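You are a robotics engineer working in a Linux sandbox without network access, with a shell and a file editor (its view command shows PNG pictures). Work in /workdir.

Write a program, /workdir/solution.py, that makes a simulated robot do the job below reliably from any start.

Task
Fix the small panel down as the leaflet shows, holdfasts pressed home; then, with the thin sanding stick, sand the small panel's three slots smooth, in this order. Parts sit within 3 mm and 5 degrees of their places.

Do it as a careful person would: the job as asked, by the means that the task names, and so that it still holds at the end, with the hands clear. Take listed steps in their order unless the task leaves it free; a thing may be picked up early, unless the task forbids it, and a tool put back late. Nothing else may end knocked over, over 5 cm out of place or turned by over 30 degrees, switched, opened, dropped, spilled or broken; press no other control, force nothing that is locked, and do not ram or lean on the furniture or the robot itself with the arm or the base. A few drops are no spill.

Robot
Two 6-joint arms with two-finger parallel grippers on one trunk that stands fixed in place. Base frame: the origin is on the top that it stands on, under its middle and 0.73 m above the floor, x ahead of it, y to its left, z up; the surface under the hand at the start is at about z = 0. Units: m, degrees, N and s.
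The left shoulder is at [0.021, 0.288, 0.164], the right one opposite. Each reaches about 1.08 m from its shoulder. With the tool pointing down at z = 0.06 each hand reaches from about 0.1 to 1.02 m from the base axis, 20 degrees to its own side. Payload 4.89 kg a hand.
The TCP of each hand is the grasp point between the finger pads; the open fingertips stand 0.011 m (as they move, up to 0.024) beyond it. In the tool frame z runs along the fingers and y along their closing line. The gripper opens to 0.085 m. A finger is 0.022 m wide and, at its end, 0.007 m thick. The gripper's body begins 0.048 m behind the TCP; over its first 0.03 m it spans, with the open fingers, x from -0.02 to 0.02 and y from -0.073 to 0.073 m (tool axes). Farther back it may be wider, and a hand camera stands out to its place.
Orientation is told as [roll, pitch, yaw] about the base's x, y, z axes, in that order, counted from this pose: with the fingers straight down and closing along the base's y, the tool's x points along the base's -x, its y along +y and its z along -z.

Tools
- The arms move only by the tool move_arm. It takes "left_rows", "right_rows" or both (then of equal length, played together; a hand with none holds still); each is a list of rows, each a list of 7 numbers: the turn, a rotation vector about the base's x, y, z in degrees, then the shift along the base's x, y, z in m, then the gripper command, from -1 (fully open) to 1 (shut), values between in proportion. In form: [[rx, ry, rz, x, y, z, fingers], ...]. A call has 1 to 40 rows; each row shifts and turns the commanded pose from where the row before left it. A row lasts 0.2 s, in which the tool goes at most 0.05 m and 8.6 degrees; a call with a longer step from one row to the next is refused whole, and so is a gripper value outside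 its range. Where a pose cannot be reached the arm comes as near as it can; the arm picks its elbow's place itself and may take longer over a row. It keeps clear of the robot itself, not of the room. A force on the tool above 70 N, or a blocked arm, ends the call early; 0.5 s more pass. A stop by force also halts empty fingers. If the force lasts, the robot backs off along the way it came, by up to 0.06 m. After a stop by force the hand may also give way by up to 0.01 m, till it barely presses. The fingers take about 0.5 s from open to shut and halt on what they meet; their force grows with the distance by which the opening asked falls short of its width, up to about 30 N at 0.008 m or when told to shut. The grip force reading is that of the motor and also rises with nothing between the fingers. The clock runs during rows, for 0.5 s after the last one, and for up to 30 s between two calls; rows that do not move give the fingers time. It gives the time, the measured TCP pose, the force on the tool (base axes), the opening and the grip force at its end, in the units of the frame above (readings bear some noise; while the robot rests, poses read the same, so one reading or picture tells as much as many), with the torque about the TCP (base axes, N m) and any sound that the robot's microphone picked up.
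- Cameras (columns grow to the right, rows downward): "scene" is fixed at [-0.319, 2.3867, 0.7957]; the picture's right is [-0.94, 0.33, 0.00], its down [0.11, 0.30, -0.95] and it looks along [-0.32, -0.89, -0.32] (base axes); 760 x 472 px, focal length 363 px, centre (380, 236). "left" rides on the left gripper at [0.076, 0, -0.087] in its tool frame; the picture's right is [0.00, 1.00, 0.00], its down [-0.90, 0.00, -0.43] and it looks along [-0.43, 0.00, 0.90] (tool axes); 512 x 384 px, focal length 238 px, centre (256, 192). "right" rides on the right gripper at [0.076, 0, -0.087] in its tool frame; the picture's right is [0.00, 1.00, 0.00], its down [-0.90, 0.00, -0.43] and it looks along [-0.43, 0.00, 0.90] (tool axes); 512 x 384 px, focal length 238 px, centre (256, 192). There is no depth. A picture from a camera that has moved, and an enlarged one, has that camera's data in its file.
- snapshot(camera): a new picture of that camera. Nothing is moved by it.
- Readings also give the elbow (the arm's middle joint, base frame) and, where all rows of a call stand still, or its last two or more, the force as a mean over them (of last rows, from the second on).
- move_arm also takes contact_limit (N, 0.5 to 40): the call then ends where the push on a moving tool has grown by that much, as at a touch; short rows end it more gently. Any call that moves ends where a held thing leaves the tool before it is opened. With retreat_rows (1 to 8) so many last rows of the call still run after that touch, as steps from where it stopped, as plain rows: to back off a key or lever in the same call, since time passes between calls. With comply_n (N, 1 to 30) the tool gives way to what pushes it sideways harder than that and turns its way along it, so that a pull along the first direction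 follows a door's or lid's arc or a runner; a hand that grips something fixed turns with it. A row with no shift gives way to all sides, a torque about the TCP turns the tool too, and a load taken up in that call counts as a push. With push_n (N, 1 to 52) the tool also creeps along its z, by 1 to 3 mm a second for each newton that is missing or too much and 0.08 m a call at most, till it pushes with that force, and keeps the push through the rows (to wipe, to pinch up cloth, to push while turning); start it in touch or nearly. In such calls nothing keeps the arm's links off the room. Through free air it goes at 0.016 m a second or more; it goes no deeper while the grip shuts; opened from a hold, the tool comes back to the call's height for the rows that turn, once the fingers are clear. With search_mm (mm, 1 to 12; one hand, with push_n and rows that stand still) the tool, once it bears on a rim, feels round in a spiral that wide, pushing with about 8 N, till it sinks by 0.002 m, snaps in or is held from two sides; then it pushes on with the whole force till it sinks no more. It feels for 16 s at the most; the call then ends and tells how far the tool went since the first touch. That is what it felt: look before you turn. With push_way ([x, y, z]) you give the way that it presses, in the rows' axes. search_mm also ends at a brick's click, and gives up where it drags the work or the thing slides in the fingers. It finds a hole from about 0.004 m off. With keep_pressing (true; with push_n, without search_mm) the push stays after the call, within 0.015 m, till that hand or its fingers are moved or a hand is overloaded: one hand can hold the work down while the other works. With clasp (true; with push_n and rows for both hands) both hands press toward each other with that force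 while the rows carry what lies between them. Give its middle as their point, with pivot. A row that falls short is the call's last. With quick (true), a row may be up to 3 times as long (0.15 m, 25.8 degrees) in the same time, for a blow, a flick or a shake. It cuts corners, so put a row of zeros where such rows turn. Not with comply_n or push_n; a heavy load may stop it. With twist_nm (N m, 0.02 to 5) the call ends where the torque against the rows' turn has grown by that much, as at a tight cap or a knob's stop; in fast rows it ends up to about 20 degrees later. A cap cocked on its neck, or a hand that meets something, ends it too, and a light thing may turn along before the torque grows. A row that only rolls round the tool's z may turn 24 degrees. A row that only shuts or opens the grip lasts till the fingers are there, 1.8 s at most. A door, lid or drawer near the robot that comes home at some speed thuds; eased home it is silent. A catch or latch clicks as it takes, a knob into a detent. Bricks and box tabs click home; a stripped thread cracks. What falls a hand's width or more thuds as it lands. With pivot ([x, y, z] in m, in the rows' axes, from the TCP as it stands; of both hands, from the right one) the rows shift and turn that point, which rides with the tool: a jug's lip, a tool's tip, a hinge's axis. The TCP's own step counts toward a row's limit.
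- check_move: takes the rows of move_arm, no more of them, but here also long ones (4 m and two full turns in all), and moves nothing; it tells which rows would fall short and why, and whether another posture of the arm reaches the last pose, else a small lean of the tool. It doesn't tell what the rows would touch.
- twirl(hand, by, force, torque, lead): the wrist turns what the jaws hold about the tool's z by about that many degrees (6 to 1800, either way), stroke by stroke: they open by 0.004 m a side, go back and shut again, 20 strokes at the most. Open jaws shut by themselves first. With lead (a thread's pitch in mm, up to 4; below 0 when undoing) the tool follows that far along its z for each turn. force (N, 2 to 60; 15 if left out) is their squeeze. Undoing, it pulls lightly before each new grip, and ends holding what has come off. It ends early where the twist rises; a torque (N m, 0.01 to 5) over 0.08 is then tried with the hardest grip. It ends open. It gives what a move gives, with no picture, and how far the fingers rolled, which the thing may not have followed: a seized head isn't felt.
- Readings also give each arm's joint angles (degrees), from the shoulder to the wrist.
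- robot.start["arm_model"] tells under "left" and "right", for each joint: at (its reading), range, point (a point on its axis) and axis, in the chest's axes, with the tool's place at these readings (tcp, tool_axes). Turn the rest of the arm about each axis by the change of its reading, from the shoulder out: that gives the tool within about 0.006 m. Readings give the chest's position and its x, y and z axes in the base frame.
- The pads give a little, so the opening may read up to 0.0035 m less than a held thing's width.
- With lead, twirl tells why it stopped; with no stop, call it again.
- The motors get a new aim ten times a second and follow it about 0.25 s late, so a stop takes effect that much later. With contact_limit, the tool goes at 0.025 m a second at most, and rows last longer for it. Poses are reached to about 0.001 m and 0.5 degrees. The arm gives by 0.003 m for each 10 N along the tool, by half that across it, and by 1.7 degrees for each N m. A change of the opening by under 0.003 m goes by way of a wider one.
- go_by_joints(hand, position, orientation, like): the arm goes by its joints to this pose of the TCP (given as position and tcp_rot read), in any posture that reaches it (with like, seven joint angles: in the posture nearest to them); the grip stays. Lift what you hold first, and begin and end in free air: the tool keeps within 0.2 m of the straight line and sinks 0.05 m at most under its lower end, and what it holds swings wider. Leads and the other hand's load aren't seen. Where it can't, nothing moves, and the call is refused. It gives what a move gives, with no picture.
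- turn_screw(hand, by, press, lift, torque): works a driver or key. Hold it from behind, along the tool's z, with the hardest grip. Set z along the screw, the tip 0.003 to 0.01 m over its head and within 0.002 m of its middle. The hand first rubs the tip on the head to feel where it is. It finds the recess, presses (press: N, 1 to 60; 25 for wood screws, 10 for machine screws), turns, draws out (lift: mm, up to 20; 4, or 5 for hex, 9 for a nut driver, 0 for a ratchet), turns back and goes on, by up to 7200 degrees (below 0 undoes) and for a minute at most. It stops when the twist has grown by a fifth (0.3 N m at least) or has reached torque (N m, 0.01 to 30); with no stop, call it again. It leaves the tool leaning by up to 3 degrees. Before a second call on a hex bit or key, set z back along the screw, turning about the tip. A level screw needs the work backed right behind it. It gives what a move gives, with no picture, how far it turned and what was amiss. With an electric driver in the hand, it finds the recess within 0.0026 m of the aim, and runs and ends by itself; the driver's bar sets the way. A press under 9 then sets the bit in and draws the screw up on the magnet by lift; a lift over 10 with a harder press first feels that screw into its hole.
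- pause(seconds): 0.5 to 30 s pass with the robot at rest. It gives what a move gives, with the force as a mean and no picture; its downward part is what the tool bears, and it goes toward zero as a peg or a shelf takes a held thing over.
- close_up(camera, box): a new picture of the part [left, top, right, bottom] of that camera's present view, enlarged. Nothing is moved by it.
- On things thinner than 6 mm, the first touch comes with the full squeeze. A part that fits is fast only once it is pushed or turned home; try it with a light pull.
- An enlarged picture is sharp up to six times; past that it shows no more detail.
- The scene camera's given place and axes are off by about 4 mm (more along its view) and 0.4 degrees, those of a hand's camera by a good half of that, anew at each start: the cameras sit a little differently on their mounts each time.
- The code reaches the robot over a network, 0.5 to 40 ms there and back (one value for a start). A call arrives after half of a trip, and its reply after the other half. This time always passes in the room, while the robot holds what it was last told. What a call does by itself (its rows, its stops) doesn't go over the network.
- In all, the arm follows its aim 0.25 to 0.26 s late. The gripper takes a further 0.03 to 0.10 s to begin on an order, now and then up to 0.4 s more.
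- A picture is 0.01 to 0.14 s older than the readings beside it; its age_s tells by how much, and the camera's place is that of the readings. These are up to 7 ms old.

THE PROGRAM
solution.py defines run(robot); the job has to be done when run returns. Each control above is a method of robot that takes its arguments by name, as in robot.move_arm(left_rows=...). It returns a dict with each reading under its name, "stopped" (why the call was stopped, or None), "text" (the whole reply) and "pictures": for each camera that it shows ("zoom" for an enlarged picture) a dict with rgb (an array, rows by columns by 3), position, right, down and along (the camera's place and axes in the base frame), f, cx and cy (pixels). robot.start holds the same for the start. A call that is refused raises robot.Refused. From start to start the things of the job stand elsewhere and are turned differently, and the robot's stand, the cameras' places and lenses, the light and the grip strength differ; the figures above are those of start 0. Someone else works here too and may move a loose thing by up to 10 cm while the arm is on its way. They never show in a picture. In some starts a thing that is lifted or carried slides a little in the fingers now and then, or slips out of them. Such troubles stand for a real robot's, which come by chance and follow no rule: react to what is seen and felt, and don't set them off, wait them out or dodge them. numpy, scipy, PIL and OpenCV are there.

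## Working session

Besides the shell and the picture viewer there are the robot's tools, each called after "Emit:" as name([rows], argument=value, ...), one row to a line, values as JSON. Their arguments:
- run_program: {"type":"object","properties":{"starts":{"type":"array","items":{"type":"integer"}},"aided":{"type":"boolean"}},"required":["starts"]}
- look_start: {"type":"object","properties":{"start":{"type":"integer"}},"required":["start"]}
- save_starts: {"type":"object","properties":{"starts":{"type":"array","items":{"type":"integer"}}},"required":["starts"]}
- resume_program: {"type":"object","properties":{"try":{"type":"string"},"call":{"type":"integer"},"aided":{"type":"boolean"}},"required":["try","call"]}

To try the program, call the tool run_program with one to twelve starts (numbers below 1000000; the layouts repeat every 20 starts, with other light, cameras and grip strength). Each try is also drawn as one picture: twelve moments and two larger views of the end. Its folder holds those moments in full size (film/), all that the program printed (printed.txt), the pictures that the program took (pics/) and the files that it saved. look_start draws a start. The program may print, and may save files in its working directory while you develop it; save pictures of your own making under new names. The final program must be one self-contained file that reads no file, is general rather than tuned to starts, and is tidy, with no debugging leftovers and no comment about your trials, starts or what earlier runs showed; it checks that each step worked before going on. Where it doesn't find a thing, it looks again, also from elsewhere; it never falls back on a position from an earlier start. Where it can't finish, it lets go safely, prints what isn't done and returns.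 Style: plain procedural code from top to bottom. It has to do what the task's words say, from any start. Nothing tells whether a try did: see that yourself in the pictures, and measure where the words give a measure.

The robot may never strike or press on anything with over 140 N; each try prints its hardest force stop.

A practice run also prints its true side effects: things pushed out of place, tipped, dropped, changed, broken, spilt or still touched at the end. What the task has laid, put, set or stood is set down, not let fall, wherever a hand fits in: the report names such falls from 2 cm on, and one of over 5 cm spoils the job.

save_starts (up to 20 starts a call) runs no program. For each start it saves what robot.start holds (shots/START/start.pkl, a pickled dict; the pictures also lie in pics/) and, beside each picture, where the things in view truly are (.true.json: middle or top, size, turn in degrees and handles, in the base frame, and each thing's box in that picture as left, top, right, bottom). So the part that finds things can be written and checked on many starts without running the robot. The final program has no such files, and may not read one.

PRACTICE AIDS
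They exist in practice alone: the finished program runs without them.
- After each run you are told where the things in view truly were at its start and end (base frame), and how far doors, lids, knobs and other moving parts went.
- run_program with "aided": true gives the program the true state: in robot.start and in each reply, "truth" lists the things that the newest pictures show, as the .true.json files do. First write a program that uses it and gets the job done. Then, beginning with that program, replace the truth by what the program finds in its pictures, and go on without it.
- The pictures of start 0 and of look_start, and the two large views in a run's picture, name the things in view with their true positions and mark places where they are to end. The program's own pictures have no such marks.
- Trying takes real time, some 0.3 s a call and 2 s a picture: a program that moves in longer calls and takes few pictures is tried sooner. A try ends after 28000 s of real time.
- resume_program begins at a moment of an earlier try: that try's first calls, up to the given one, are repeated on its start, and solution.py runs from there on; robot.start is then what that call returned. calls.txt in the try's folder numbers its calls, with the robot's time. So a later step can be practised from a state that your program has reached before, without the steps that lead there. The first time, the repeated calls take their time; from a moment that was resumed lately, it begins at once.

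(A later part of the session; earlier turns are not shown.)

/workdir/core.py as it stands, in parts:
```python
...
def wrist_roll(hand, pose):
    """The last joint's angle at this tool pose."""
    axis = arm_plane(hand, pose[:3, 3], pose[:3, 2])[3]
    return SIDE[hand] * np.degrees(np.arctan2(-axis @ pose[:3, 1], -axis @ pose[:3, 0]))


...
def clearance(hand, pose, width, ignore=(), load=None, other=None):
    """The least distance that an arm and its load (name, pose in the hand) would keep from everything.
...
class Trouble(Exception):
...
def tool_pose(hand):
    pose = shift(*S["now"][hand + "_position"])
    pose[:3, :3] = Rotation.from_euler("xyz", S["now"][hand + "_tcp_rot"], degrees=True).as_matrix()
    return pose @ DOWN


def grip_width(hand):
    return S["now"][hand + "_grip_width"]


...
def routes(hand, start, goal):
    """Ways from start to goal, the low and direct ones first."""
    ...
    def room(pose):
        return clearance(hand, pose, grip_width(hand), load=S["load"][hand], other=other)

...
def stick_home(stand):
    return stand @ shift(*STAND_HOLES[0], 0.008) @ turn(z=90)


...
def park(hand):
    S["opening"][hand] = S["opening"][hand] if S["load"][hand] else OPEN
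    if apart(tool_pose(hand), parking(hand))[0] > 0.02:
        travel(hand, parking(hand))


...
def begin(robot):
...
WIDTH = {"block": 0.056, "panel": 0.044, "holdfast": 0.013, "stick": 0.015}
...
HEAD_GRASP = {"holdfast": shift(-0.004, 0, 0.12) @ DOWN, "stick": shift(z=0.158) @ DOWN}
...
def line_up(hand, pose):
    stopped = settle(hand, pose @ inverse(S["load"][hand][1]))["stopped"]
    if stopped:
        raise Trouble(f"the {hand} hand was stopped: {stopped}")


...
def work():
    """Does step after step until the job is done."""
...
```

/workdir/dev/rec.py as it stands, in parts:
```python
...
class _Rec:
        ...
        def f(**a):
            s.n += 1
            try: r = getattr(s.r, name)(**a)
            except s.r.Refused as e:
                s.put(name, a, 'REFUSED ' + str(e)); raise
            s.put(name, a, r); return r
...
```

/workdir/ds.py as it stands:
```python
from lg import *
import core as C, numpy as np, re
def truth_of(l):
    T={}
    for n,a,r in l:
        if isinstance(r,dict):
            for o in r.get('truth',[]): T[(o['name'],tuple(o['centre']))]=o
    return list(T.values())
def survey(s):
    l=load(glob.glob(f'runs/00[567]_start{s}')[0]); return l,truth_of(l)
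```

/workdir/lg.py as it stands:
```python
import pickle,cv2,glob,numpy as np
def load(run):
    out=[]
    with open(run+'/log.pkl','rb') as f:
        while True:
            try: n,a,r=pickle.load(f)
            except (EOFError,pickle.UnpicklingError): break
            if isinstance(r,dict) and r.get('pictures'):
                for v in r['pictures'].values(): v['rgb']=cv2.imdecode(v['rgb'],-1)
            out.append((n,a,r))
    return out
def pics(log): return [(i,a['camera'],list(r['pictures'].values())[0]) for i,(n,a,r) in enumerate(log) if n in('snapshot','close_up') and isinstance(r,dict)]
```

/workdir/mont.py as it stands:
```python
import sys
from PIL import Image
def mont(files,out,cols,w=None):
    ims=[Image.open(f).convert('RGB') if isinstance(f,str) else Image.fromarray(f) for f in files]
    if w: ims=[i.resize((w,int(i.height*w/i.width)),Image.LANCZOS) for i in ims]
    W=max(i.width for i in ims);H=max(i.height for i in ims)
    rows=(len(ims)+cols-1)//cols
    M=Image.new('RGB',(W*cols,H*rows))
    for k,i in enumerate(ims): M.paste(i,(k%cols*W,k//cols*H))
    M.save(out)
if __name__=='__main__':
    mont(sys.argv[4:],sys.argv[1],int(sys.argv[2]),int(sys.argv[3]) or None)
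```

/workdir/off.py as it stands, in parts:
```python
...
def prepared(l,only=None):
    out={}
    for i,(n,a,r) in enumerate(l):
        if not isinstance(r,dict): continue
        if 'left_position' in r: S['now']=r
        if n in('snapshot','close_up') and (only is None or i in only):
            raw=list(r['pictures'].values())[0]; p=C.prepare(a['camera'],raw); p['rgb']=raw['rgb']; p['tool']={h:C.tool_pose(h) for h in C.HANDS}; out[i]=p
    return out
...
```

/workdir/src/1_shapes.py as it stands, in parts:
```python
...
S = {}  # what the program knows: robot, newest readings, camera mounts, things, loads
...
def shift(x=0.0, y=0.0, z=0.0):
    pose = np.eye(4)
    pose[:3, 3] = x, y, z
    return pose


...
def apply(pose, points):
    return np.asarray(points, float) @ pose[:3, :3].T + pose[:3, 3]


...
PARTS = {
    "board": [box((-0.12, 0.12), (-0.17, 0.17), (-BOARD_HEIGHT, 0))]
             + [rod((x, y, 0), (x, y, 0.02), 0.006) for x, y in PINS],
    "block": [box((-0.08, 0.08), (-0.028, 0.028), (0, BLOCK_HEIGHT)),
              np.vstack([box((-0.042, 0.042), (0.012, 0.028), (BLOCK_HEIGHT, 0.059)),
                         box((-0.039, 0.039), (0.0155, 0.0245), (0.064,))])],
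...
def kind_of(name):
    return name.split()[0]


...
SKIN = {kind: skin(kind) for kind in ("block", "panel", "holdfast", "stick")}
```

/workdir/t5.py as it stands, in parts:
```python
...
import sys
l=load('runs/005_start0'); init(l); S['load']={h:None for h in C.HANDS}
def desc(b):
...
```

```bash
    watcher = OTHER[hand]
    watch(watcher, apply(load_pose(hand), [[0, 0, 0], [0, 0, 0.08]]),
          [(distance, 90 * SIDE[watcher] + yaw, slant) for yaw in (0, -15, 15, -35, 35, -60, 60)
           for slant in (55, 45, 35) for distance in (0.3, 0.38)])
E
cat > src/6_job.py <<'E'


# ---------------------------------------------------------------- fixing the panel down

def move_aside(names):
    """Puts one of these things on a roomy part of the bench."""
    choice = best_grasp(names)[1]
    if not choice:
        raise Trouble(f"there is no way to grip the {kind_of(names[0])}")
    take(*choice[:4])
    lay_down(choice[1])


def hemmed_in(name):
    """Whether a holdfast will be much harder to grip once the panel lies on its blocks."""
    known = S["things"]
    S["things"] = {other: pose for other, pose in known.items() if other == name or kind_of(other) not in WIDTH or other == "stick"}
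    S["things"].update({f"{kind} to be {k}": seat for kind in ("block", "panel", "holdfast") for k, seat in enumerate(seats(kind))})
    later = best_grasp([name])[0]
    S["things"] = known
    return later < 0.004 and best_grasp([name])[0] > later + 0.004


def set_part(kind):
    """Puts a block on its pins, or the panel on the blocks."""
    names = [name for name in loose(kind) if over_board(name)] or loose(kind)
    choice = best_grasp(names, free_seats(kind))[1]
    if not choice or sum(over_board(name) for name in names) > 1:
        return move_aside(names)
    name, hand, grasp, opening, target = choice
    take(name, hand, grasp, opening)
    carry(hand, shift(z=0.045) @ target)
    for _ in range(3):
        measure_load(hand)
        if lower(hand, target, 0.028) < 0.017:
            play(hand, [tool_pose(hand)], rest=6, push_n=15, push_way=[0, 0, -1])
        log("pushed", difference(target, load_pose(hand)))
        if height_over(hand, target) < 0.005:
            break
        straight(hand, shift(z=0.04 - height_over(hand, target)) @ tool_pose(hand))
    else:
        raise Trouble(f"the {kind} does not go down onto its seat")
    release(hand, opening)
    S["things"][name] = target
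    set_opening(hand, OPEN)
    check_place(name, [picture_of(hand, name)])
    if not in_place(name):
        raise Trouble(f"the {kind} does not sit in its place")


def press_home(hand, name):
    """Presses on a holdfast's head with the shut fingertips, then tries it with a light pull."""
    pose = S["things"][name]
    top = shift(*apply(pose, (0, 0, SHANK_LENGTH + fingertip(0)))) @ turn(z=heading(pose)) @ DOWN
    set_opening(hand, 0.0)
    settle(hand, shift(z=0.012) @ top)
    if abs(guarded(hand, shift(z=-0.008) @ top, 4.0) - 0.008) > 0.005:
        raise Trouble("the fingertips did not meet the holdfast's head")
    play(hand, [tool_pose(hand)], rest=9, push_n=30)
    straight(hand, shift(z=0.015) @ tool_pose(hand))
    set_opening(hand, HEAD_OPENING)
    guarded(hand, pose @ HEAD_GRASP["holdfast"])
    set_opening(hand, 0.0)
    fast = guarded(hand, shift(z=0.007) @ tool_pose(hand), 6.0) > 0.004
    if not fast:
        guarded(hand, shift(z=-0.01) @ tool_pose(hand), 10.0)
    release(hand, HEAD_OPENING)
    return fast


def fasten(name, hand=None):
    """Presses home a holdfast that stands in its hole."""
    pose = S["things"][name]
    if not hand:
        hand = best_grasp([name])[1][1]
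        park(OTHER[hand])
        travel(hand, hover_over(pose @ HEAD_GRASP["holdfast"]))
        watch(OTHER[hand], apply(pose, [[0, 0, 0.05], [0, 0, 0.12]]), side_views(OTHER[hand]))
    check_place(name, [picture_of(either, name) for either in HANDS])
    if not (press_home(hand, name) or press_home(hand, name)):
        raise Trouble("the holdfast does not hold fast")
    check_place(name, [picture_of(either, name) for either in HANDS])
    log("seated", [difference(seat, S["things"][name]) for seat in seats("holdfast") if apart(seat, S["things"][name])[0] < 0.05])
    if not in_place(name):
        raise Trouble("the holdfast does not sit in its place")
    S["fast"].add(name)


def set_holdfast():
    """Takes a holdfast up, stands it in its hole with the pad on the panel, and presses it home."""
    hand = take_by_the_head([name for name in loose("holdfast") if over_board(name)] or loose("holdfast"))
    name = S["load"][hand][0]
    target = max(free_seats("holdfast"), key=lambda pose: SIDE[hand] * pose[1, 3])
    carry(hand, shift(z=0.085) @ target)
    straight(hand, shift(z=-0.05) @ tool_pose(hand))
    watch_load(hand)
    for _ in range(3):
        measure_load(hand, BY_THE_HEAD)
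        line_up(hand, shift(z=0.03) @ target)
        measure_load(hand, BY_THE_HEAD)
        if lower(hand, target, 0.028) < 0.01:
            break
        straight(hand, shift(z=0.035 - height_over(hand, target)) @ tool_pose(hand))
    else:
        raise Trouble("the holdfast does not go into its hole")
    release(hand, HEAD_OPENING)
    fasten(name, hand)


# ---------------------------------------------------------------- sanding

RUB = 4.0  # push on a wall, N
STROKE = (-0.041, -0.007)  # lowest and highest place of the stick's tip, from the panel's underside
WANDER = 0.036  # how far the stick goes towards each end of a slot


def panel_frame():
    """The panel's pose, turned so that its axes run like the board's."""
    pose = S["things"]["panel"]
    return pose if pose[:3, 0] @ work_frame()[:3, 0] > 0 else pose @ turn(z=180)


def rub_wall(hand, slot, side):
    """Rubs a wall with strokes along the stick, wandering from end to end and dwelling at the ends."""
    panel = panel_frame()
    push = {"push_n": RUB, "push_way": [*map(float, side * panel[:3, 1])]}
    for passes, way in enumerate((1, -1, 1)):
        here = apply(inverse(panel) @ load_pose(hand), (0, 0, 0.04)) - (0, 0, 0.04)
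        across = here[1] if passes else slot + side * (SLOT_HALF_WIDTH - PAPER_RADIUS)
        heights = np.resize([STROKE[0], np.mean(STROKE), STROKE[1], np.mean(STROKE)], 40)
        places = [(-way * WANDER * np.cos(angle), across, z) for angle, z in zip(np.linspace(0, np.pi, 40), heights)]
        poses = [shift(*panel[:3, :3] @ (place - here)) @ tool_pose(hand) for place in places]
        if not passes:
            straight(hand, poses[0])
            play(hand, [tool_pose(hand)], rest=5, **push)
            poses = [shift(*difference(poses[0], tool_pose(hand))[1]) @ pose for pose in poses]
        stopped = play(hand, poses, **push)["stopped"]
        check_grip(hand)
        beyond = side * (apply(inverse(panel) @ load_pose(hand), (0, 0, 0.04))[1] - slot)
        log("rubbed", slot, side, round(beyond, 4), S["now"][hand + "_wrist_torque"])
        if stopped or not 0 < beyond < 0.014:
            raise Trouble(f"the stick did not run along the wall: {stopped or 'it was not felt where it should be'}")


def put_stick_back(hand):
    """Stands the stick in its hole in the tool stand."""
    park(OTHER[hand])
    homes = [stick_home(S["things"]["stand"]) @ turn(z=angle) for angle in (0, 180, 90, 270)]
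    rooms = [min(room_to_work(hand, home @ inverse(S["load"][hand][1]), HEAD_OPENING, ()), 0.02) for home in homes]
    spin = inverse(homes[0]) @ homes[np.argmax(rooms)]
    carry(hand, shift(z=0.065) @ homes[0] @ spin)
    watch_load(hand)
    for _ in range(3):
        home = stick_home(check_place("stand", [picture_of(either, "stand") for either in HANDS])) @ spin
        measure_load(hand, BY_THE_HEAD)
        line_up(hand, shift(z=0.048) @ home)
        measure_load(hand, BY_THE_HEAD)
        if lower(hand, home, 0.048, 4.0) > 0.03:
            play(hand, [tool_pose(hand)], rest=3, push_n=8, search_mm=4)
            log("searched", difference(home, load_pose(hand)))
        if height_over(hand, home) < 0.008:
            break
        straight(hand, shift(z=0.06 - height_over(hand, home)) @ tool_pose(hand))
    else:
        raise Trouble("the stick does not go into its stand")
    release(hand, HEAD_OPENING)
    S["things"]["stick"] = home
    check_place("stick", [picture_of(either, "stick") for either in HANDS])


def stick_at_home():
    return apart(S["things"]["stick"], stick_home(S["things"]["stand"]))[0] < 0.006 and upright(S["things"]["stick"], 6)


def sand():
    """Takes the stick, sands the walls that are rough, and puts the stick back."""
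    ways = [panel_frame() @ shift(z=STROKE[0]) @ turn(z=angle) for angle in (0, 180)]
    hand = take_by_the_head(["stick"], ways)
    held = inverse(S["load"][hand][1])
    way = max(ways, key=lambda pose: min(room_to_work(hand, pose @ held, WIDTH["stick"], ()), 0.03) - abs(wrist_roll(hand, pose @ held)) / 1e5)
    watching = False
    for slot in sorted({slot for slot, _ in S["rough"]}, key=lambda slot: SIDE[hand] * slot):
        inside = shift(*(slot * panel_frame()[:3, 1])) @ way
        above = shift(z=PANEL_HEIGHT - STROKE[0] + 0.018) @ inside
        if watching:
            straight(hand, above @ inverse(S["load"][hand][1]))
        else:
            carry(hand, above)
            watch_load(hand)
            watching = True
        measure_load(hand, BY_THE_HEAD)
        line_up(hand, above)
        if guarded(hand, inside @ inverse(S["load"][hand][1]), 4.0) > 0.004:
            raise Trouble("the stick did not go into the slot")
        for side in (-1, 1):
            if (slot, side) in S["rough"]:
                rub_wall(hand, slot, side)
                S["rough"].remove((slot, side))
        straight(hand, inside @ inverse(S["load"][hand][1]))
        straight(hand, above @ inverse(S["load"][hand][1]))
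    put_stick_back(hand)


def fibres(picture, slot, side):
    """The share of a wall that raised fibres cover. They show as small light specks."""
    xs, zs = np.meshgrid(np.arange(-0.045, 0.045, 0.00025), np.arange(0, PANEL_HEIGHT, 0.00025))
    wall = apply(panel_frame(), np.dstack([xs, np.full_like(xs, slot + side * SLOT_HALF_WIDTH), zs]))
    brightness = cv2.GaussianBlur(sample(picture["log"], project(picture, wall)).mean(2), (0, 0), 1)
    specks = cv2.morphologyEx(brightness, cv2.MORPH_TOPHAT, np.ones((11, 11))) > 0.15
    return specks[(abs(xs) < 0.04) & (abs(zs - PANEL_HEIGHT / 2) < 0.0065)].mean()


def inspect():
    """Looks at all six walls from close by and notes those that are still rough."""
    rough = []
    for hand in HANDS:
        side = -SIDE[hand]
        park(OTHER[hand])
        walls = {slot: apply(panel_frame(), box((-0.05, 0.05), (slot + side * SLOT_HALF_WIDTH,), (0, PANEL_HEIGHT))) for slot in SLOTS}
        watch(hand, apply(panel_frame(), [[0, slot, PANEL_HEIGHT + 0.003] for slot in SLOTS]),
              [(distance, 90 * SIDE[hand] + yaw, 35) for distance in (0.3, 0.36, 0.44) for yaw in (0, -15, 15)])
        check_place("panel", [picture_of(hand, "panel")])
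        shares = {slot: fibres(look(hand, walls[slot]), slot, side) for slot in SLOTS}
        log("fibres", side, shares)
        rough += [(slot, side) for slot in SLOTS if shares[slot] > 0.002]
    S["rough"] = rough
    S["inspections"] += 1


# ---------------------------------------------------------------- the job

def next_step():
    """The step that is due, given where things are: function and arguments. None when the job is done."""
    for kind in ("block", "panel"):
        if loose(kind):
            others = [name for other in WIDTH if other != kind for name in loose(other) + named(other) * (other == "panel")]
            in_the_way = [name for name in others if over_board(name)] or [name for name in loose("holdfast") if hemmed_in(name)]
            return (move_aside, in_the_way) if in_the_way else (set_part, kind)
    for name in named("holdfast"):
        if in_place(name) and name not in S["fast"]:
            return fasten, name
    if loose("holdfast"):
        return (set_holdfast,)
    if S["rough"] or not stick_at_home():
        return (sand,)
    return None if S["inspections"] and S["smooth"] else (inspect,)


def free_hands():
    """Takes both hands up and away from what they are near, and sets down what they hold."""
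    for hand in HANDS:
        if S["load"][hand] and grip_width(hand) < 0.006:
            S["load"][hand] = None
        if not S["load"][hand]:
            if tool_pose(hand)[2, 3] < 0.26:
                set_opening(hand, min(max(grip_width(hand) + 0.01, 0.025), OPEN))
                guarded(hand, hover_over(tool_pose(hand)), 15.0)
            set_opening(hand, OPEN)
    for hand in HANDS:
        if S["load"][hand]:
            if clearance(hand, tool_pose(hand), grip_width(hand), load=S["load"][hand], other=MAST) < 0.01:
                guarded(hand, shift(z=0.07) @ tool_pose(hand), 15.0)
            lay_down(hand)


def work():
    """Does step after step until the job is done."""
    for _ in range(20):
        step = next_step()
        log("STEP", step and (step[0].__name__, step[1:]))
        if not step:
            return
        step[0](*step[1:])
    raise Trouble("the steps do not lead to the end")


def run(robot):
    begin(robot)
    for _ in range(12):
        try:
            free_hands()
            survey()
            work()
            for hand in HANDS:
                park(hand)
            print("The panel is fixed down, its slots are smooth and the stick is back in its stand.")
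            return
        except Trouble as why:
            print(f"Trying again, because {why}.")
            log("TROUBLE", why)
    print("Not done.")
E
python3 - <<'E'
from sub import *
sub('src/1_shapes.py','BALANCE = 0.072  # a holdfast balances about this far from its tip','BALANCE = {"holdfast": 0.072, "stick": 0.108}  # they balance about this far from their tips')
sub('src/5_handling.py','''    watcher = OTHER[hand]
    watch(watcher, apply(load_pose(hand), [[0, 0, 0], [0, 0, 0.08]]),
          [(distance, 90 * SIDE[watcher] + yaw, slant) for yaw in (0, -15, 15, -35, 35, -60, 60)
           for slant in (55, 45, 35) for distance in (0.3, 0.38)])
''','''    watch(OTHER[hand], apply(load_pose(hand), [[0, 0, 0], [0, 0, 0.08]]), side_views(OTHER[hand]))
''')
sub('src/4_survey.py','''def watch(hand, points, views):''','''def side_views(hand):
    return [(distance, 90 * SIDE[hand] + yaw, slant) for yaw in (0, -15, 15, -35, 35, -60, 60)
            for slant in (55, 45, 35) for distance in (0.3, 0.38)]


def watch(hand, points, views):''')
sub('src/4_survey.py','''    S["stick taken"], S["rough"] = False, list(itertools.product(SLOTS, (-1, 1)))''','''    S["stick taken"], S["rough"], S["smooth"], S["inspections"] = False, list(itertools.product(SLOTS, (-1, 1))), False, 0''')
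sub('src/6_job.py','''    S["rough"] = rough
    S["inspections"] += 1
''','''    S["inspections"] += 1
    S["rough"], S["smooth"] = rough * (S["inspections"] < 3), not rough
''')
sub('src/6_job.py','''return None if S["inspections"] and S["smooth"] else (inspect,)''','''return None if S["smooth"] or S["inspections"] >= 3 else (inspect,)''')
E
./build.sh dev/keep.py dev/rec.py; cat t2.py | head -40
```

```text
from off import *
import sys
for s in map(int,sys.argv[1:]):
    P,T=survey(s); sv=P[:7]; t=time.time(); D=[]
    C.DEBUG=lambda *a: D.append(a)
    C.find('board',sv)
    S['things']['board'],q=C.fit('board',S['things']['board'],P,C.ON_BENCH,calibrate=True)
    for k in list(C.SOUGHT)[1:]: C.find(k,sv)
    out=''
    for n,p in S['things'].items():
        k=C.kind_of(n); c=C.corners(n,p).mean(0)
        O=[o for o in T if k in o['name']]
        if k=='board': out+='board %.4f %.4f %.2f'%(p[0,3],p[1,3],C.heading(p)); continue
        if not O: continue
        o=min(O,key=lambda o:np.linalg.norm(c-o['centre'])); e=np.linalg.norm(c-o['centre'])*1000
        dy=(C.heading(p)-o['yaw']+180)%360-180
        out+=' |%s %.1f'%(k[:3],e)+(' y%.0f'%dy if k in('block','stick','stand') else '')
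    sh=''
    for k in C.SOUGHT:
        d=[a for a in D if a[0]==k and not a[2]]; n=C.SOUGHT[k][0]
        sh+=' %s:'%k[:3]+','.join('%d'%(a[1]*100) for a in d[:n+1])
    print(s,out,'\n     ',sh,'%.0fs'%(time.time()-t),flush=True)
    pickle.dump((S['things'],S['mount']),open(f'v/things{s}.pkl','wb'))
```

```bash
cd /workdir; cat > fake.py <<'E'
import os; os.environ['OMP_NUM_THREADS']='1'
from off import *
import sys, traceback
from scipy.spatial.transform import Rotation as R
start=load('runs/005_start0')[0][2]
class Fake:
    Refused=type('Refused',(Exception,),{})
    def __init__(s):
        s.start=start; s.now={k:v for k,v in start.items() if k.startswith(('left','right'))}; s.now.update(stopped=None,text=''); s.rows=0
    def check_move(s,**a): return ''
    def move_arm(s,**a):
        n=dict(s.now)
        for h in C.HANDS:
            for r in a.get(h+'_rows',[]):
                s.rows+=1
                assert np.linalg.norm(r[:3])<=8.6 and np.linalg.norm(r[3:6])<=0.05,r
                n[h+'_position']=np.add(n[h+'_position'],r[3:6])
                n[h+'_tcp_rot']=(R.from_rotvec(r[:3],degrees=True)*R.from_euler('xyz',n[h+'_tcp_rot'],degrees=True)).as_euler('xyz',degrees=True)
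                n[h+'_grip_width']=max(0.0425*(1-r[6]),s.hold.get(h,0) if r[6]>0.99 else 0)
        s.now=n; return n
    hold={}
C.look=lambda *a:None
C.fit=lambda name,pose,*a,**k:(pose,0.9)
C.fibres=lambda *a:0
sq=C.squeeze
def squeeze(h,n,p): Fake.hold[h]=C.WIDTH[C.kind_of(n)]; sq(h,n,p)
C.squeeze=squeeze
def press(hand,name):
    notes.append('P%.0f'%(1000*C.clearance(hand,S['things'][name]@C.HEAD_GRASP['holdfast'],0.036,[name]))); return True
C.press_home=press
g=C.guarded
def lower(hand,target,height,limit=0): C.line_up(hand,target); return 0
C.lower=lower
def guarded(hand,goal,limit=0):
    if S['load'][hand]:
        z=C.apply(goal@S['load'][hand][1],C.SKIN[C.kind_of(S['load'][hand][0])])[:,2].min()
        if z<0: goal=C.shift(z=-z)@goal
    return g(hand,goal)
C.guarded=guarded
V='-v' in sys.argv
def log(*a):
    if V and a[0].strip(): print(*a)
    if a[0]=='STEP' and a[1]: notes.append('|'+a[1][0].replace('set_','')[:4])
    if a[0]=='grasp' and a[1]: notes.append('%s%d/%.0f'%(a[1][1][0],np.degrees(np.arccos(min(1,-a[1][2][2]))),a[2]*1000))
    if a[0]=='grasp' and not a[1]: notes.append('NONE')
    if a[0]=='travel' and a[4]<0.03: notes.append('m%d'%(a[4]*1000))
    if a[0]=='travel' and S['load'][a[1]] and a[8]>0.3: notes.append('^%d'%(a[8]*100))
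    if a[0]=='meeting': notes.append('M%d'%(a[1][2]*100))
    if a[0]=='watch' and abs(a[2][1])!=90: notes.append('w%d'%a[2][1])
C.log=log
for s in [int(a) for a in sys.argv[1:] if a[0]!='-']:
    notes=[]; t=time.time(); r=Fake(); C.begin(r)
    S['things']=pickle.load(open(f'v/things{s}.pkl','rb'))[0]; S['things']['stick']=C.stick_home(S['things']['stand'])
    try:
        for h in C.HANDS: C.park(h)
        C.work(); notes.append('OK')
    except C.Trouble as e: notes.append('TROUBLE '+str(e)+' in '+' '.join(f.name for f in traceback.extract_tb(e.__traceback__)[2:]))
    print(s,' '.join(notes),'%.0fs'%(time.time()-t),flush=True)
E
timeout 500 python3 fake.py 0 1
```

```text
0 r0/19 l0/1 l0/1 |part r0/18 r0/19 l0/1 l0/1 |part r0/19 r0/19 l0/1 l0/1 |part l14/15 m15 |hold r0/19 M8 P19 |hold l0/1 M10 m15 P19 |sand r0/19 ^34 |insp OK 17s
1 l1/18 r14/15 |part r0/14 m15 l1/18 r14/15 |part r0/19 l1/18 r14/15 |part l15/15 |hold l1/18 M10 P19 |hold r14/15 M8 P19 |sand r0/19 ^34 ^34 |insp OK 19s
```

```bash
cd /workdir; (timeout 560 python3 fake.py 2 3 4 5 6 7 8 9 10 > o1.txt 2>&1 &  timeout 560 python3 fake.py 11 12 13 14 15 16 17 18 19 > o2.txt 2>&1; wait); cat o1.txt o2.txt
```

```text
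2 r15/-6 r15/-6 r30/11 |part r0/19 m15 r15/-6 r15/-6 r30/11 |part r29/13 r15/-6 r15/-6 r30/11 |part l0/17 m5 |hold r30/11 M10 P19 |hold r15/-6 M8 P19 |sand r0/19 ^34 |insp OK 37s
3 r0/19 r5/19 |part r0/19 r0/19 r5/19 |part r29/8 r0/19 r5/19 |part l0/19 m15 |hold r5/19 M8 P19 |hold r0/19 M8 P19 |sand r0/18 ^34 ^34 |insp OK 14s
4 |move r0/10 r1/19 r9/-2 r0/13 |move r0/13 r1/19 r0/19 |part r0/13 r1/19 r0/19 |part r15/16 r1/19 r0/19 |part l0/19 m15 |hold r0/19 M8 P19 |hold r1/19 M8 P19 |sand r0/18 ^34 ^34 |insp OK 21s
5 r1/1 r1/1 r0/3 r0/3 |part r0/19 m15 r1/1 r1/1 r0/3 r0/3 |part r45/5 m15 r1/1 r1/1 r0/3 r0/3 |part l0/19 |hold r0/3 M8 P19 |hold r1/1 M8 P19 |sand r0/19 ^34 |insp OK 52s
6 r0/15 r14/14 |part r14/17 r0/15 r14/14 |part r15/16 r0/15 r14/14 |part l0/19 |hold r0/15 M8 m15 P19 |hold r14/14 TROUBLE the holdfast has to be gripped anew in set_holdfast take_by_the_head hand_over 13s
7 |move r0/8 r0/18 r0/19 |part l0/19 r0/18 r0/19 |part r14/17 r0/18 r0/19 |part l0/19 |hold r0/19 M8 m15 P19 |hold r0/18 M8 P19 |sand r0/18 ^34 ^34 |insp OK 14s
8 r59/-26 r59/-24 r11/-1 r3/6 |move r3/6 r59/-26 r59/-24 r0/19 |part l0/19 r59/-26 r59/-24 r0/19 |part r30/8 r59/-26 r59/-24 r0/19 |part l0/19 m5 |hold r0/19 M8 P19 |hold r59/-24 TROUBLE the holdfast has to be gripped anew in set_holdfast take_by_the_head hand_over 41s
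9 r0/18 r0/3 r0/3 |part r0/19 r0/18 r0/3 r0/3 |part r0/19 r0/18 r0/3 r0/3 |part l15/15 |hold r0/18 M8 P19 |hold r0/3 M8 P19 |sand r0/19 ^34 ^34 |insp OK 17s
10 r0/18 r0/18 |part r0/19 m15 r0/18 r0/18 |part r15/17 r0/18 r0/18 |part l0/19 |hold r0/18 M8 P19 |hold r0/18 M8 P19 |sand r0/19 ^34 |insp OK 13s
11 |move r9/-20 r12/11 l0/18 |part r0/19 r12/11 l0/18 |part r0/19 r12/11 l0/18 |part l0/18 m15 |hold l0/18 M8 P19 |hold r12/11 M8 P19 |sand r0/19 ^34 ^34 |insp OK 17s
12 r44/-11 r56/-4 r0/19 |move r56/-4 r0/19 r14/13 |part r0/18 r0/19 r14/13 |part l0/19 |hold r0/19 M8 P19 |hold r14/13 M8 P19 |sand r0/18 ^34 |insp OK 14s
13 r0/19 r0/18 |part r0/14 r0/19 r0/18 |part r0/19 r0/19 r0/18 |part l0/18 |hold r0/19 M8 P19 |hold r0/18 M8 P19 |sand r0/19 ^34 ^34 |insp OK 10s
14 r15/10 r13/-5 r1/-4 |part r15/10 TROUBLE the right hand has no free way in set_part carry travel 17s
15 |move l0/10 r0/19 r0/19 |part r0/19 r0/19 r0/19 |part r44/9 m15 r0/19 r0/19 |part l0/19 |hold r0/19 M8 P19 |hold r0/19 M8 P19 |sand r0/18 ^34 ^34 |insp OK 15s
16 r0/19 l0/18 |part r0/17 r0/19 l0/18 |part r0/14 r0/19 l0/18 |part l0/19 |hold r0/19 M8 P19 |hold l0/18 M13 P19 |sand r0/19 ^34 ^34 |insp w75 OK 11s
17 l0/18 r0/16 |part r0/19 m15 l0/18 r0/16 |part r15/17 l0/18 r0/16 |part l0/19 |hold l0/18 M13 P19 |hold r0/16 M10 P19 |sand r0/19 ^34 |insp OK 16s
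18 r0/19 r14/-6 r14/-6 |part r0/19 r0/19 r14/-6 r14/-6 |part r14/17 r0/19 r14/-6 r14/-6 |part l0/19 |hold r0/19 M8 P19 |hold r14/-6 M8 P19 |sand r0/18 ^34 |insp OK 26s
19 l0/10 r0/18 |part r0/19 l0/10 r0/18 |part r57/12 m15 l0/10 r0/18 |part l0/18 m15 |hold r0/18 M8 P19 |hold l0/10 M8 P19 |sand r0/19 ^34 ^34 |insp OK 23s
```

```bash
cd /workdir; cat > plan.py <<'E'
from off import *
from mont import mont
def plan(things,title=''):
    im=np.full((420,640,3),255,np.uint8); k=500
    f=lambda p:np.int32(np.column_stack([(0.62-p[:,1])*k,(0.78-p[:,0])*k]))
    for y in (0.42,-0.42): cv2.circle(im,tuple(f(np.array([[0.06,y]]))[0].tolist()),int(0.075*k),(150,150,150),-1)
    for n,p in things.items():
        for part in C.PARTS[C.kind_of(n)]: cv2.polylines(im,[cv2.convexHull(f(C.apply(p,part)))],True,{'holdfast':(0,0,255),'stick':(255,0,0),'block':(120,60,0),'panel':(255,140,0)}.get(C.kind_of(n),(0,0,0)),1)
    cv2.putText(im,title,(5,20),0,0.7,(0,0,0),2); return im
if __name__=='__main__':
    import sys
    mont([plan(pickle.load(open(f'v/things{s}.pkl','rb'))[0],s) for s in sys.argv[1:]],'v/a.png',3)
E
python3 plan.py 2 5 8 11 14 18; python3 fake.py 14 -v | tail -8 | cut -c1-250
```

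```text
grasp ('holdfast 2', 'right', array([ 0.0082,  0.0312, -0.9995]), array([0.0001, 0.019 , 0.077 ]), 0.023) -0.0036
STEP ('set_part', ('block',))
grasp ('block', 'right', array([-0.2501,  0.0666, -0.9659]), array([0.   , 0.   , 0.047]), 0.074) 0.0095
travel right [ 0.2082 -0.2542  0.1339] margin 0.03 rows 26 top 0.38985989578679203 ends 0.10185227000999962 0.060407527420832226
check block 0.9 (array([0., 0., 0.]), array([0., 0., 0.]))
before closing 0.9
in hand block 0.9 (array([0., 0., 0.]), array([0., 0., 0.]))
14 r15/10 r13/-5 r1/-4 |part r15/10 TROUBLE the right hand has no free way in set_part carry travel 13s
```

View /workdir/v/a.png

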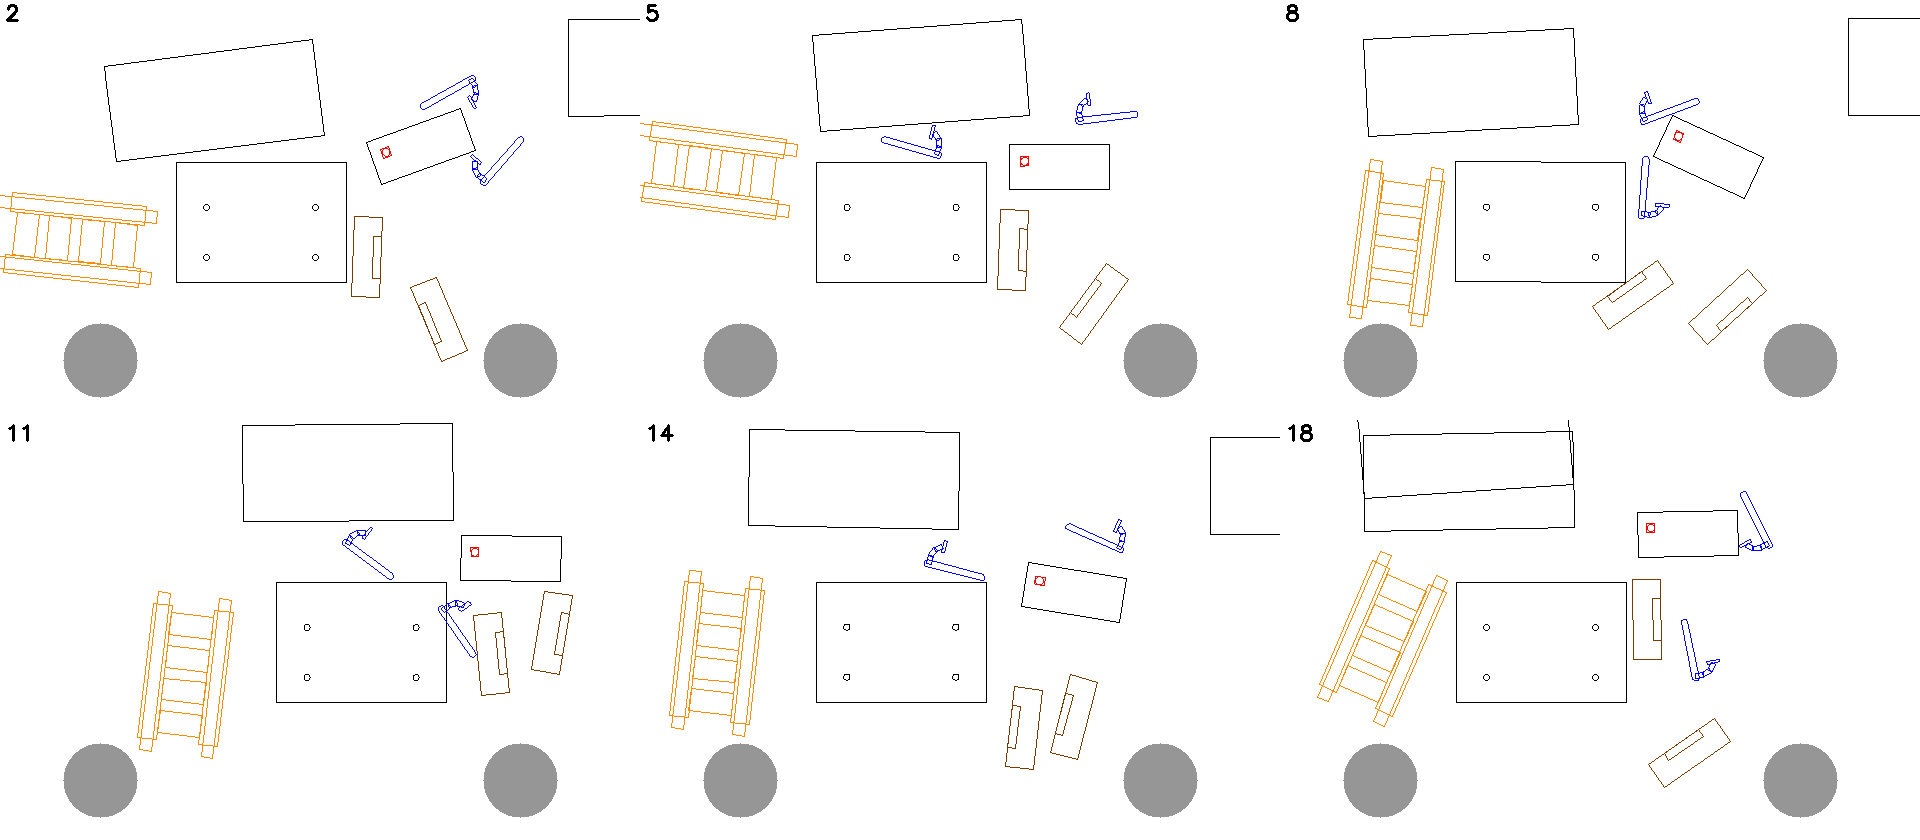

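```bash
cd /workdir; cat > dbg.py <<'E'
exec(open('fake.py').read().split('for s in [int')[0])
tr=C.travel
def travel(hand,goal):
    try: tr(hand,goal)
    except C.Trouble:
        start=C.tool_pose(hand); room=lambda p:C.clearance(hand,p,C.grip_width(hand),load=S['load'][hand])
        print(start,goal,C.wrist_roll(hand,start),C.wrist_roll(hand,goal),room(start),room(goal))
        for poses in C.routes(hand,start,goal):
            r=[room(p) for p in poses]; k=np.argmin(r); print(len(poses),k,round(r[k],4),poses[k][:3,3],round(C.clearance(hand,poses[k],C.grip_width(hand)),4))
        raise
C.travel=travel
exec('for s in [int'+open('fake.py').read().split('for s in [int')[1])
E
python3 dbg.py 14 | cut -c1-150 | head -60
```

```text
[[ 0.9334 -0.2572 -0.2501  0.1857]
 [-0.2485 -0.9664  0.0666 -0.2482]
 [-0.2588  0.     -0.9659  0.102 ]
 [ 0.      0.      0.      1.    ]] [[ 0.9659 -0.0005 -0.2587  0.3159]
 [-0.0005 -1.     -0.      0.2061]
 [-0.2587  0.0002 -0.9659  0.117 ]
 [ 0.      0.      0.      1.    ]] -159.4104065561092 -128.9091086281915 0.014978062350753408 0.03304914693584143
14 3 -0.0113 [ 0.2229 -0.1184  0.1063] 0.0521
16 0 -0.0034 [ 0.1857 -0.2482  0.13  ] 0.0446
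18 1 -0.0147 [ 0.1857 -0.2482  0.17  ] 0.049
21 1 -0.0142 [ 0.1857 -0.2482  0.161 ] 0.047
25 1 -0.0143 [ 0.1857 -0.2482  0.1613] 0.0471
28 1 -0.0147 [ 0.1857 -0.2482  0.17  ] 0.049
32 1 -0.0147 [ 0.1857 -0.2482  0.1704] 0.0491
15 4 -0.0075 [ 0.2821 -0.1063  0.1067] 0.067
17 0 -0.0034 [ 0.1857 -0.2482  0.13  ] 0.0446
19 1 -0.0147 [ 0.1857 -0.2482  0.17  ] 0.049
22 1 -0.0142 [ 0.1857 -0.2482  0.161 ] 0.047
26 1 -0.0143 [ 0.1857 -0.2482  0.1613] 0.0471
29 1 -0.0147 [ 0.1857 -0.2482  0.17  ] 0.049
33 1 -0.0147 [ 0.1857 -0.2482  0.1704] 0.0491
18 4 -0.0044 [ 0.3029 -0.1347  0.1057] 0.0383
20 0 -0.0034 [ 0.1857 -0.2482  0.13  ] 0.0446
22 1 -0.0147 [ 0.1857 -0.2482  0.17  ] 0.049
25 1 -0.0142 [ 0.1857 -0.2482  0.161 ] 0.047
29 1 -0.0143 [ 0.1857 -0.2482  0.1613] 0.0471
32 1 -0.0147 [ 0.1857 -0.2482  0.17  ] 0.049
36 1 -0.0147 [ 0.1857 -0.2482  0.1704] 0.0491
20 8 -0.0197 [ 0.3663 -0.1509  0.1111] -0.0197
22 9 -0.0055 [ 0.3663 -0.1509  0.13  ] -0.0055
24 1 -0.0147 [ 0.1857 -0.2482  0.17  ] 0.049
27 1 -0.0142 [ 0.1857 -0.2482  0.161 ] 0.047
31 1 -0.0143 [ 0.1857 -0.2482  0.1613] 0.0471
34 1 -0.0147 [ 0.1857 -0.2482  0.17  ] 0.049
38 1 -0.0147 [ 0.1857 -0.2482  0.1704] 0.0491
21 9 -0.005 [ 0.3482 -0.165   0.1115] -0.005
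23 10 -0.005 [ 0.3482 -0.165   0.13  ] -0.005
25 1 -0.0147 [ 0.1857 -0.2482  0.17  ] 0.049
28 1 -0.0142 [ 0.1857 -0.2482  0.161 ] 0.047
32 1 -0.0143 [ 0.1857 -0.2482  0.1613] 0.0471
35 1 -0.0147 [ 0.1857 -0.2482  0.17  ] 0.049
39 1 -0.0147 [ 0.1857 -0.2482  0.1704] 0.0491
15 4 -0.0121 [ 0.2259 -0.0931  0.1067] 0.0539
17 0 -0.0034 [ 0.1857 -0.2482  0.13  ] 0.0446
19 1 -0.0147 [ 0.1857 -0.2482  0.17  ] 0.049
22 1 -0.0142 [ 0.1857 -0.2482  0.161 ] 0.047
26 1 -0.0143 [ 0.1857 -0.2482  0.1613] 0.0471
29 1 -0.0147 [ 0.1857 -0.2482  0.17  ] 0.049
33 1 -0.0147 [ 0.1857 -0.2482  0.1704] 0.0491
14 r15/10 r13/-5 r1/-4 |part r15/10 TROUBLE the right hand has no free way in set_part carry travel travel 26s
```

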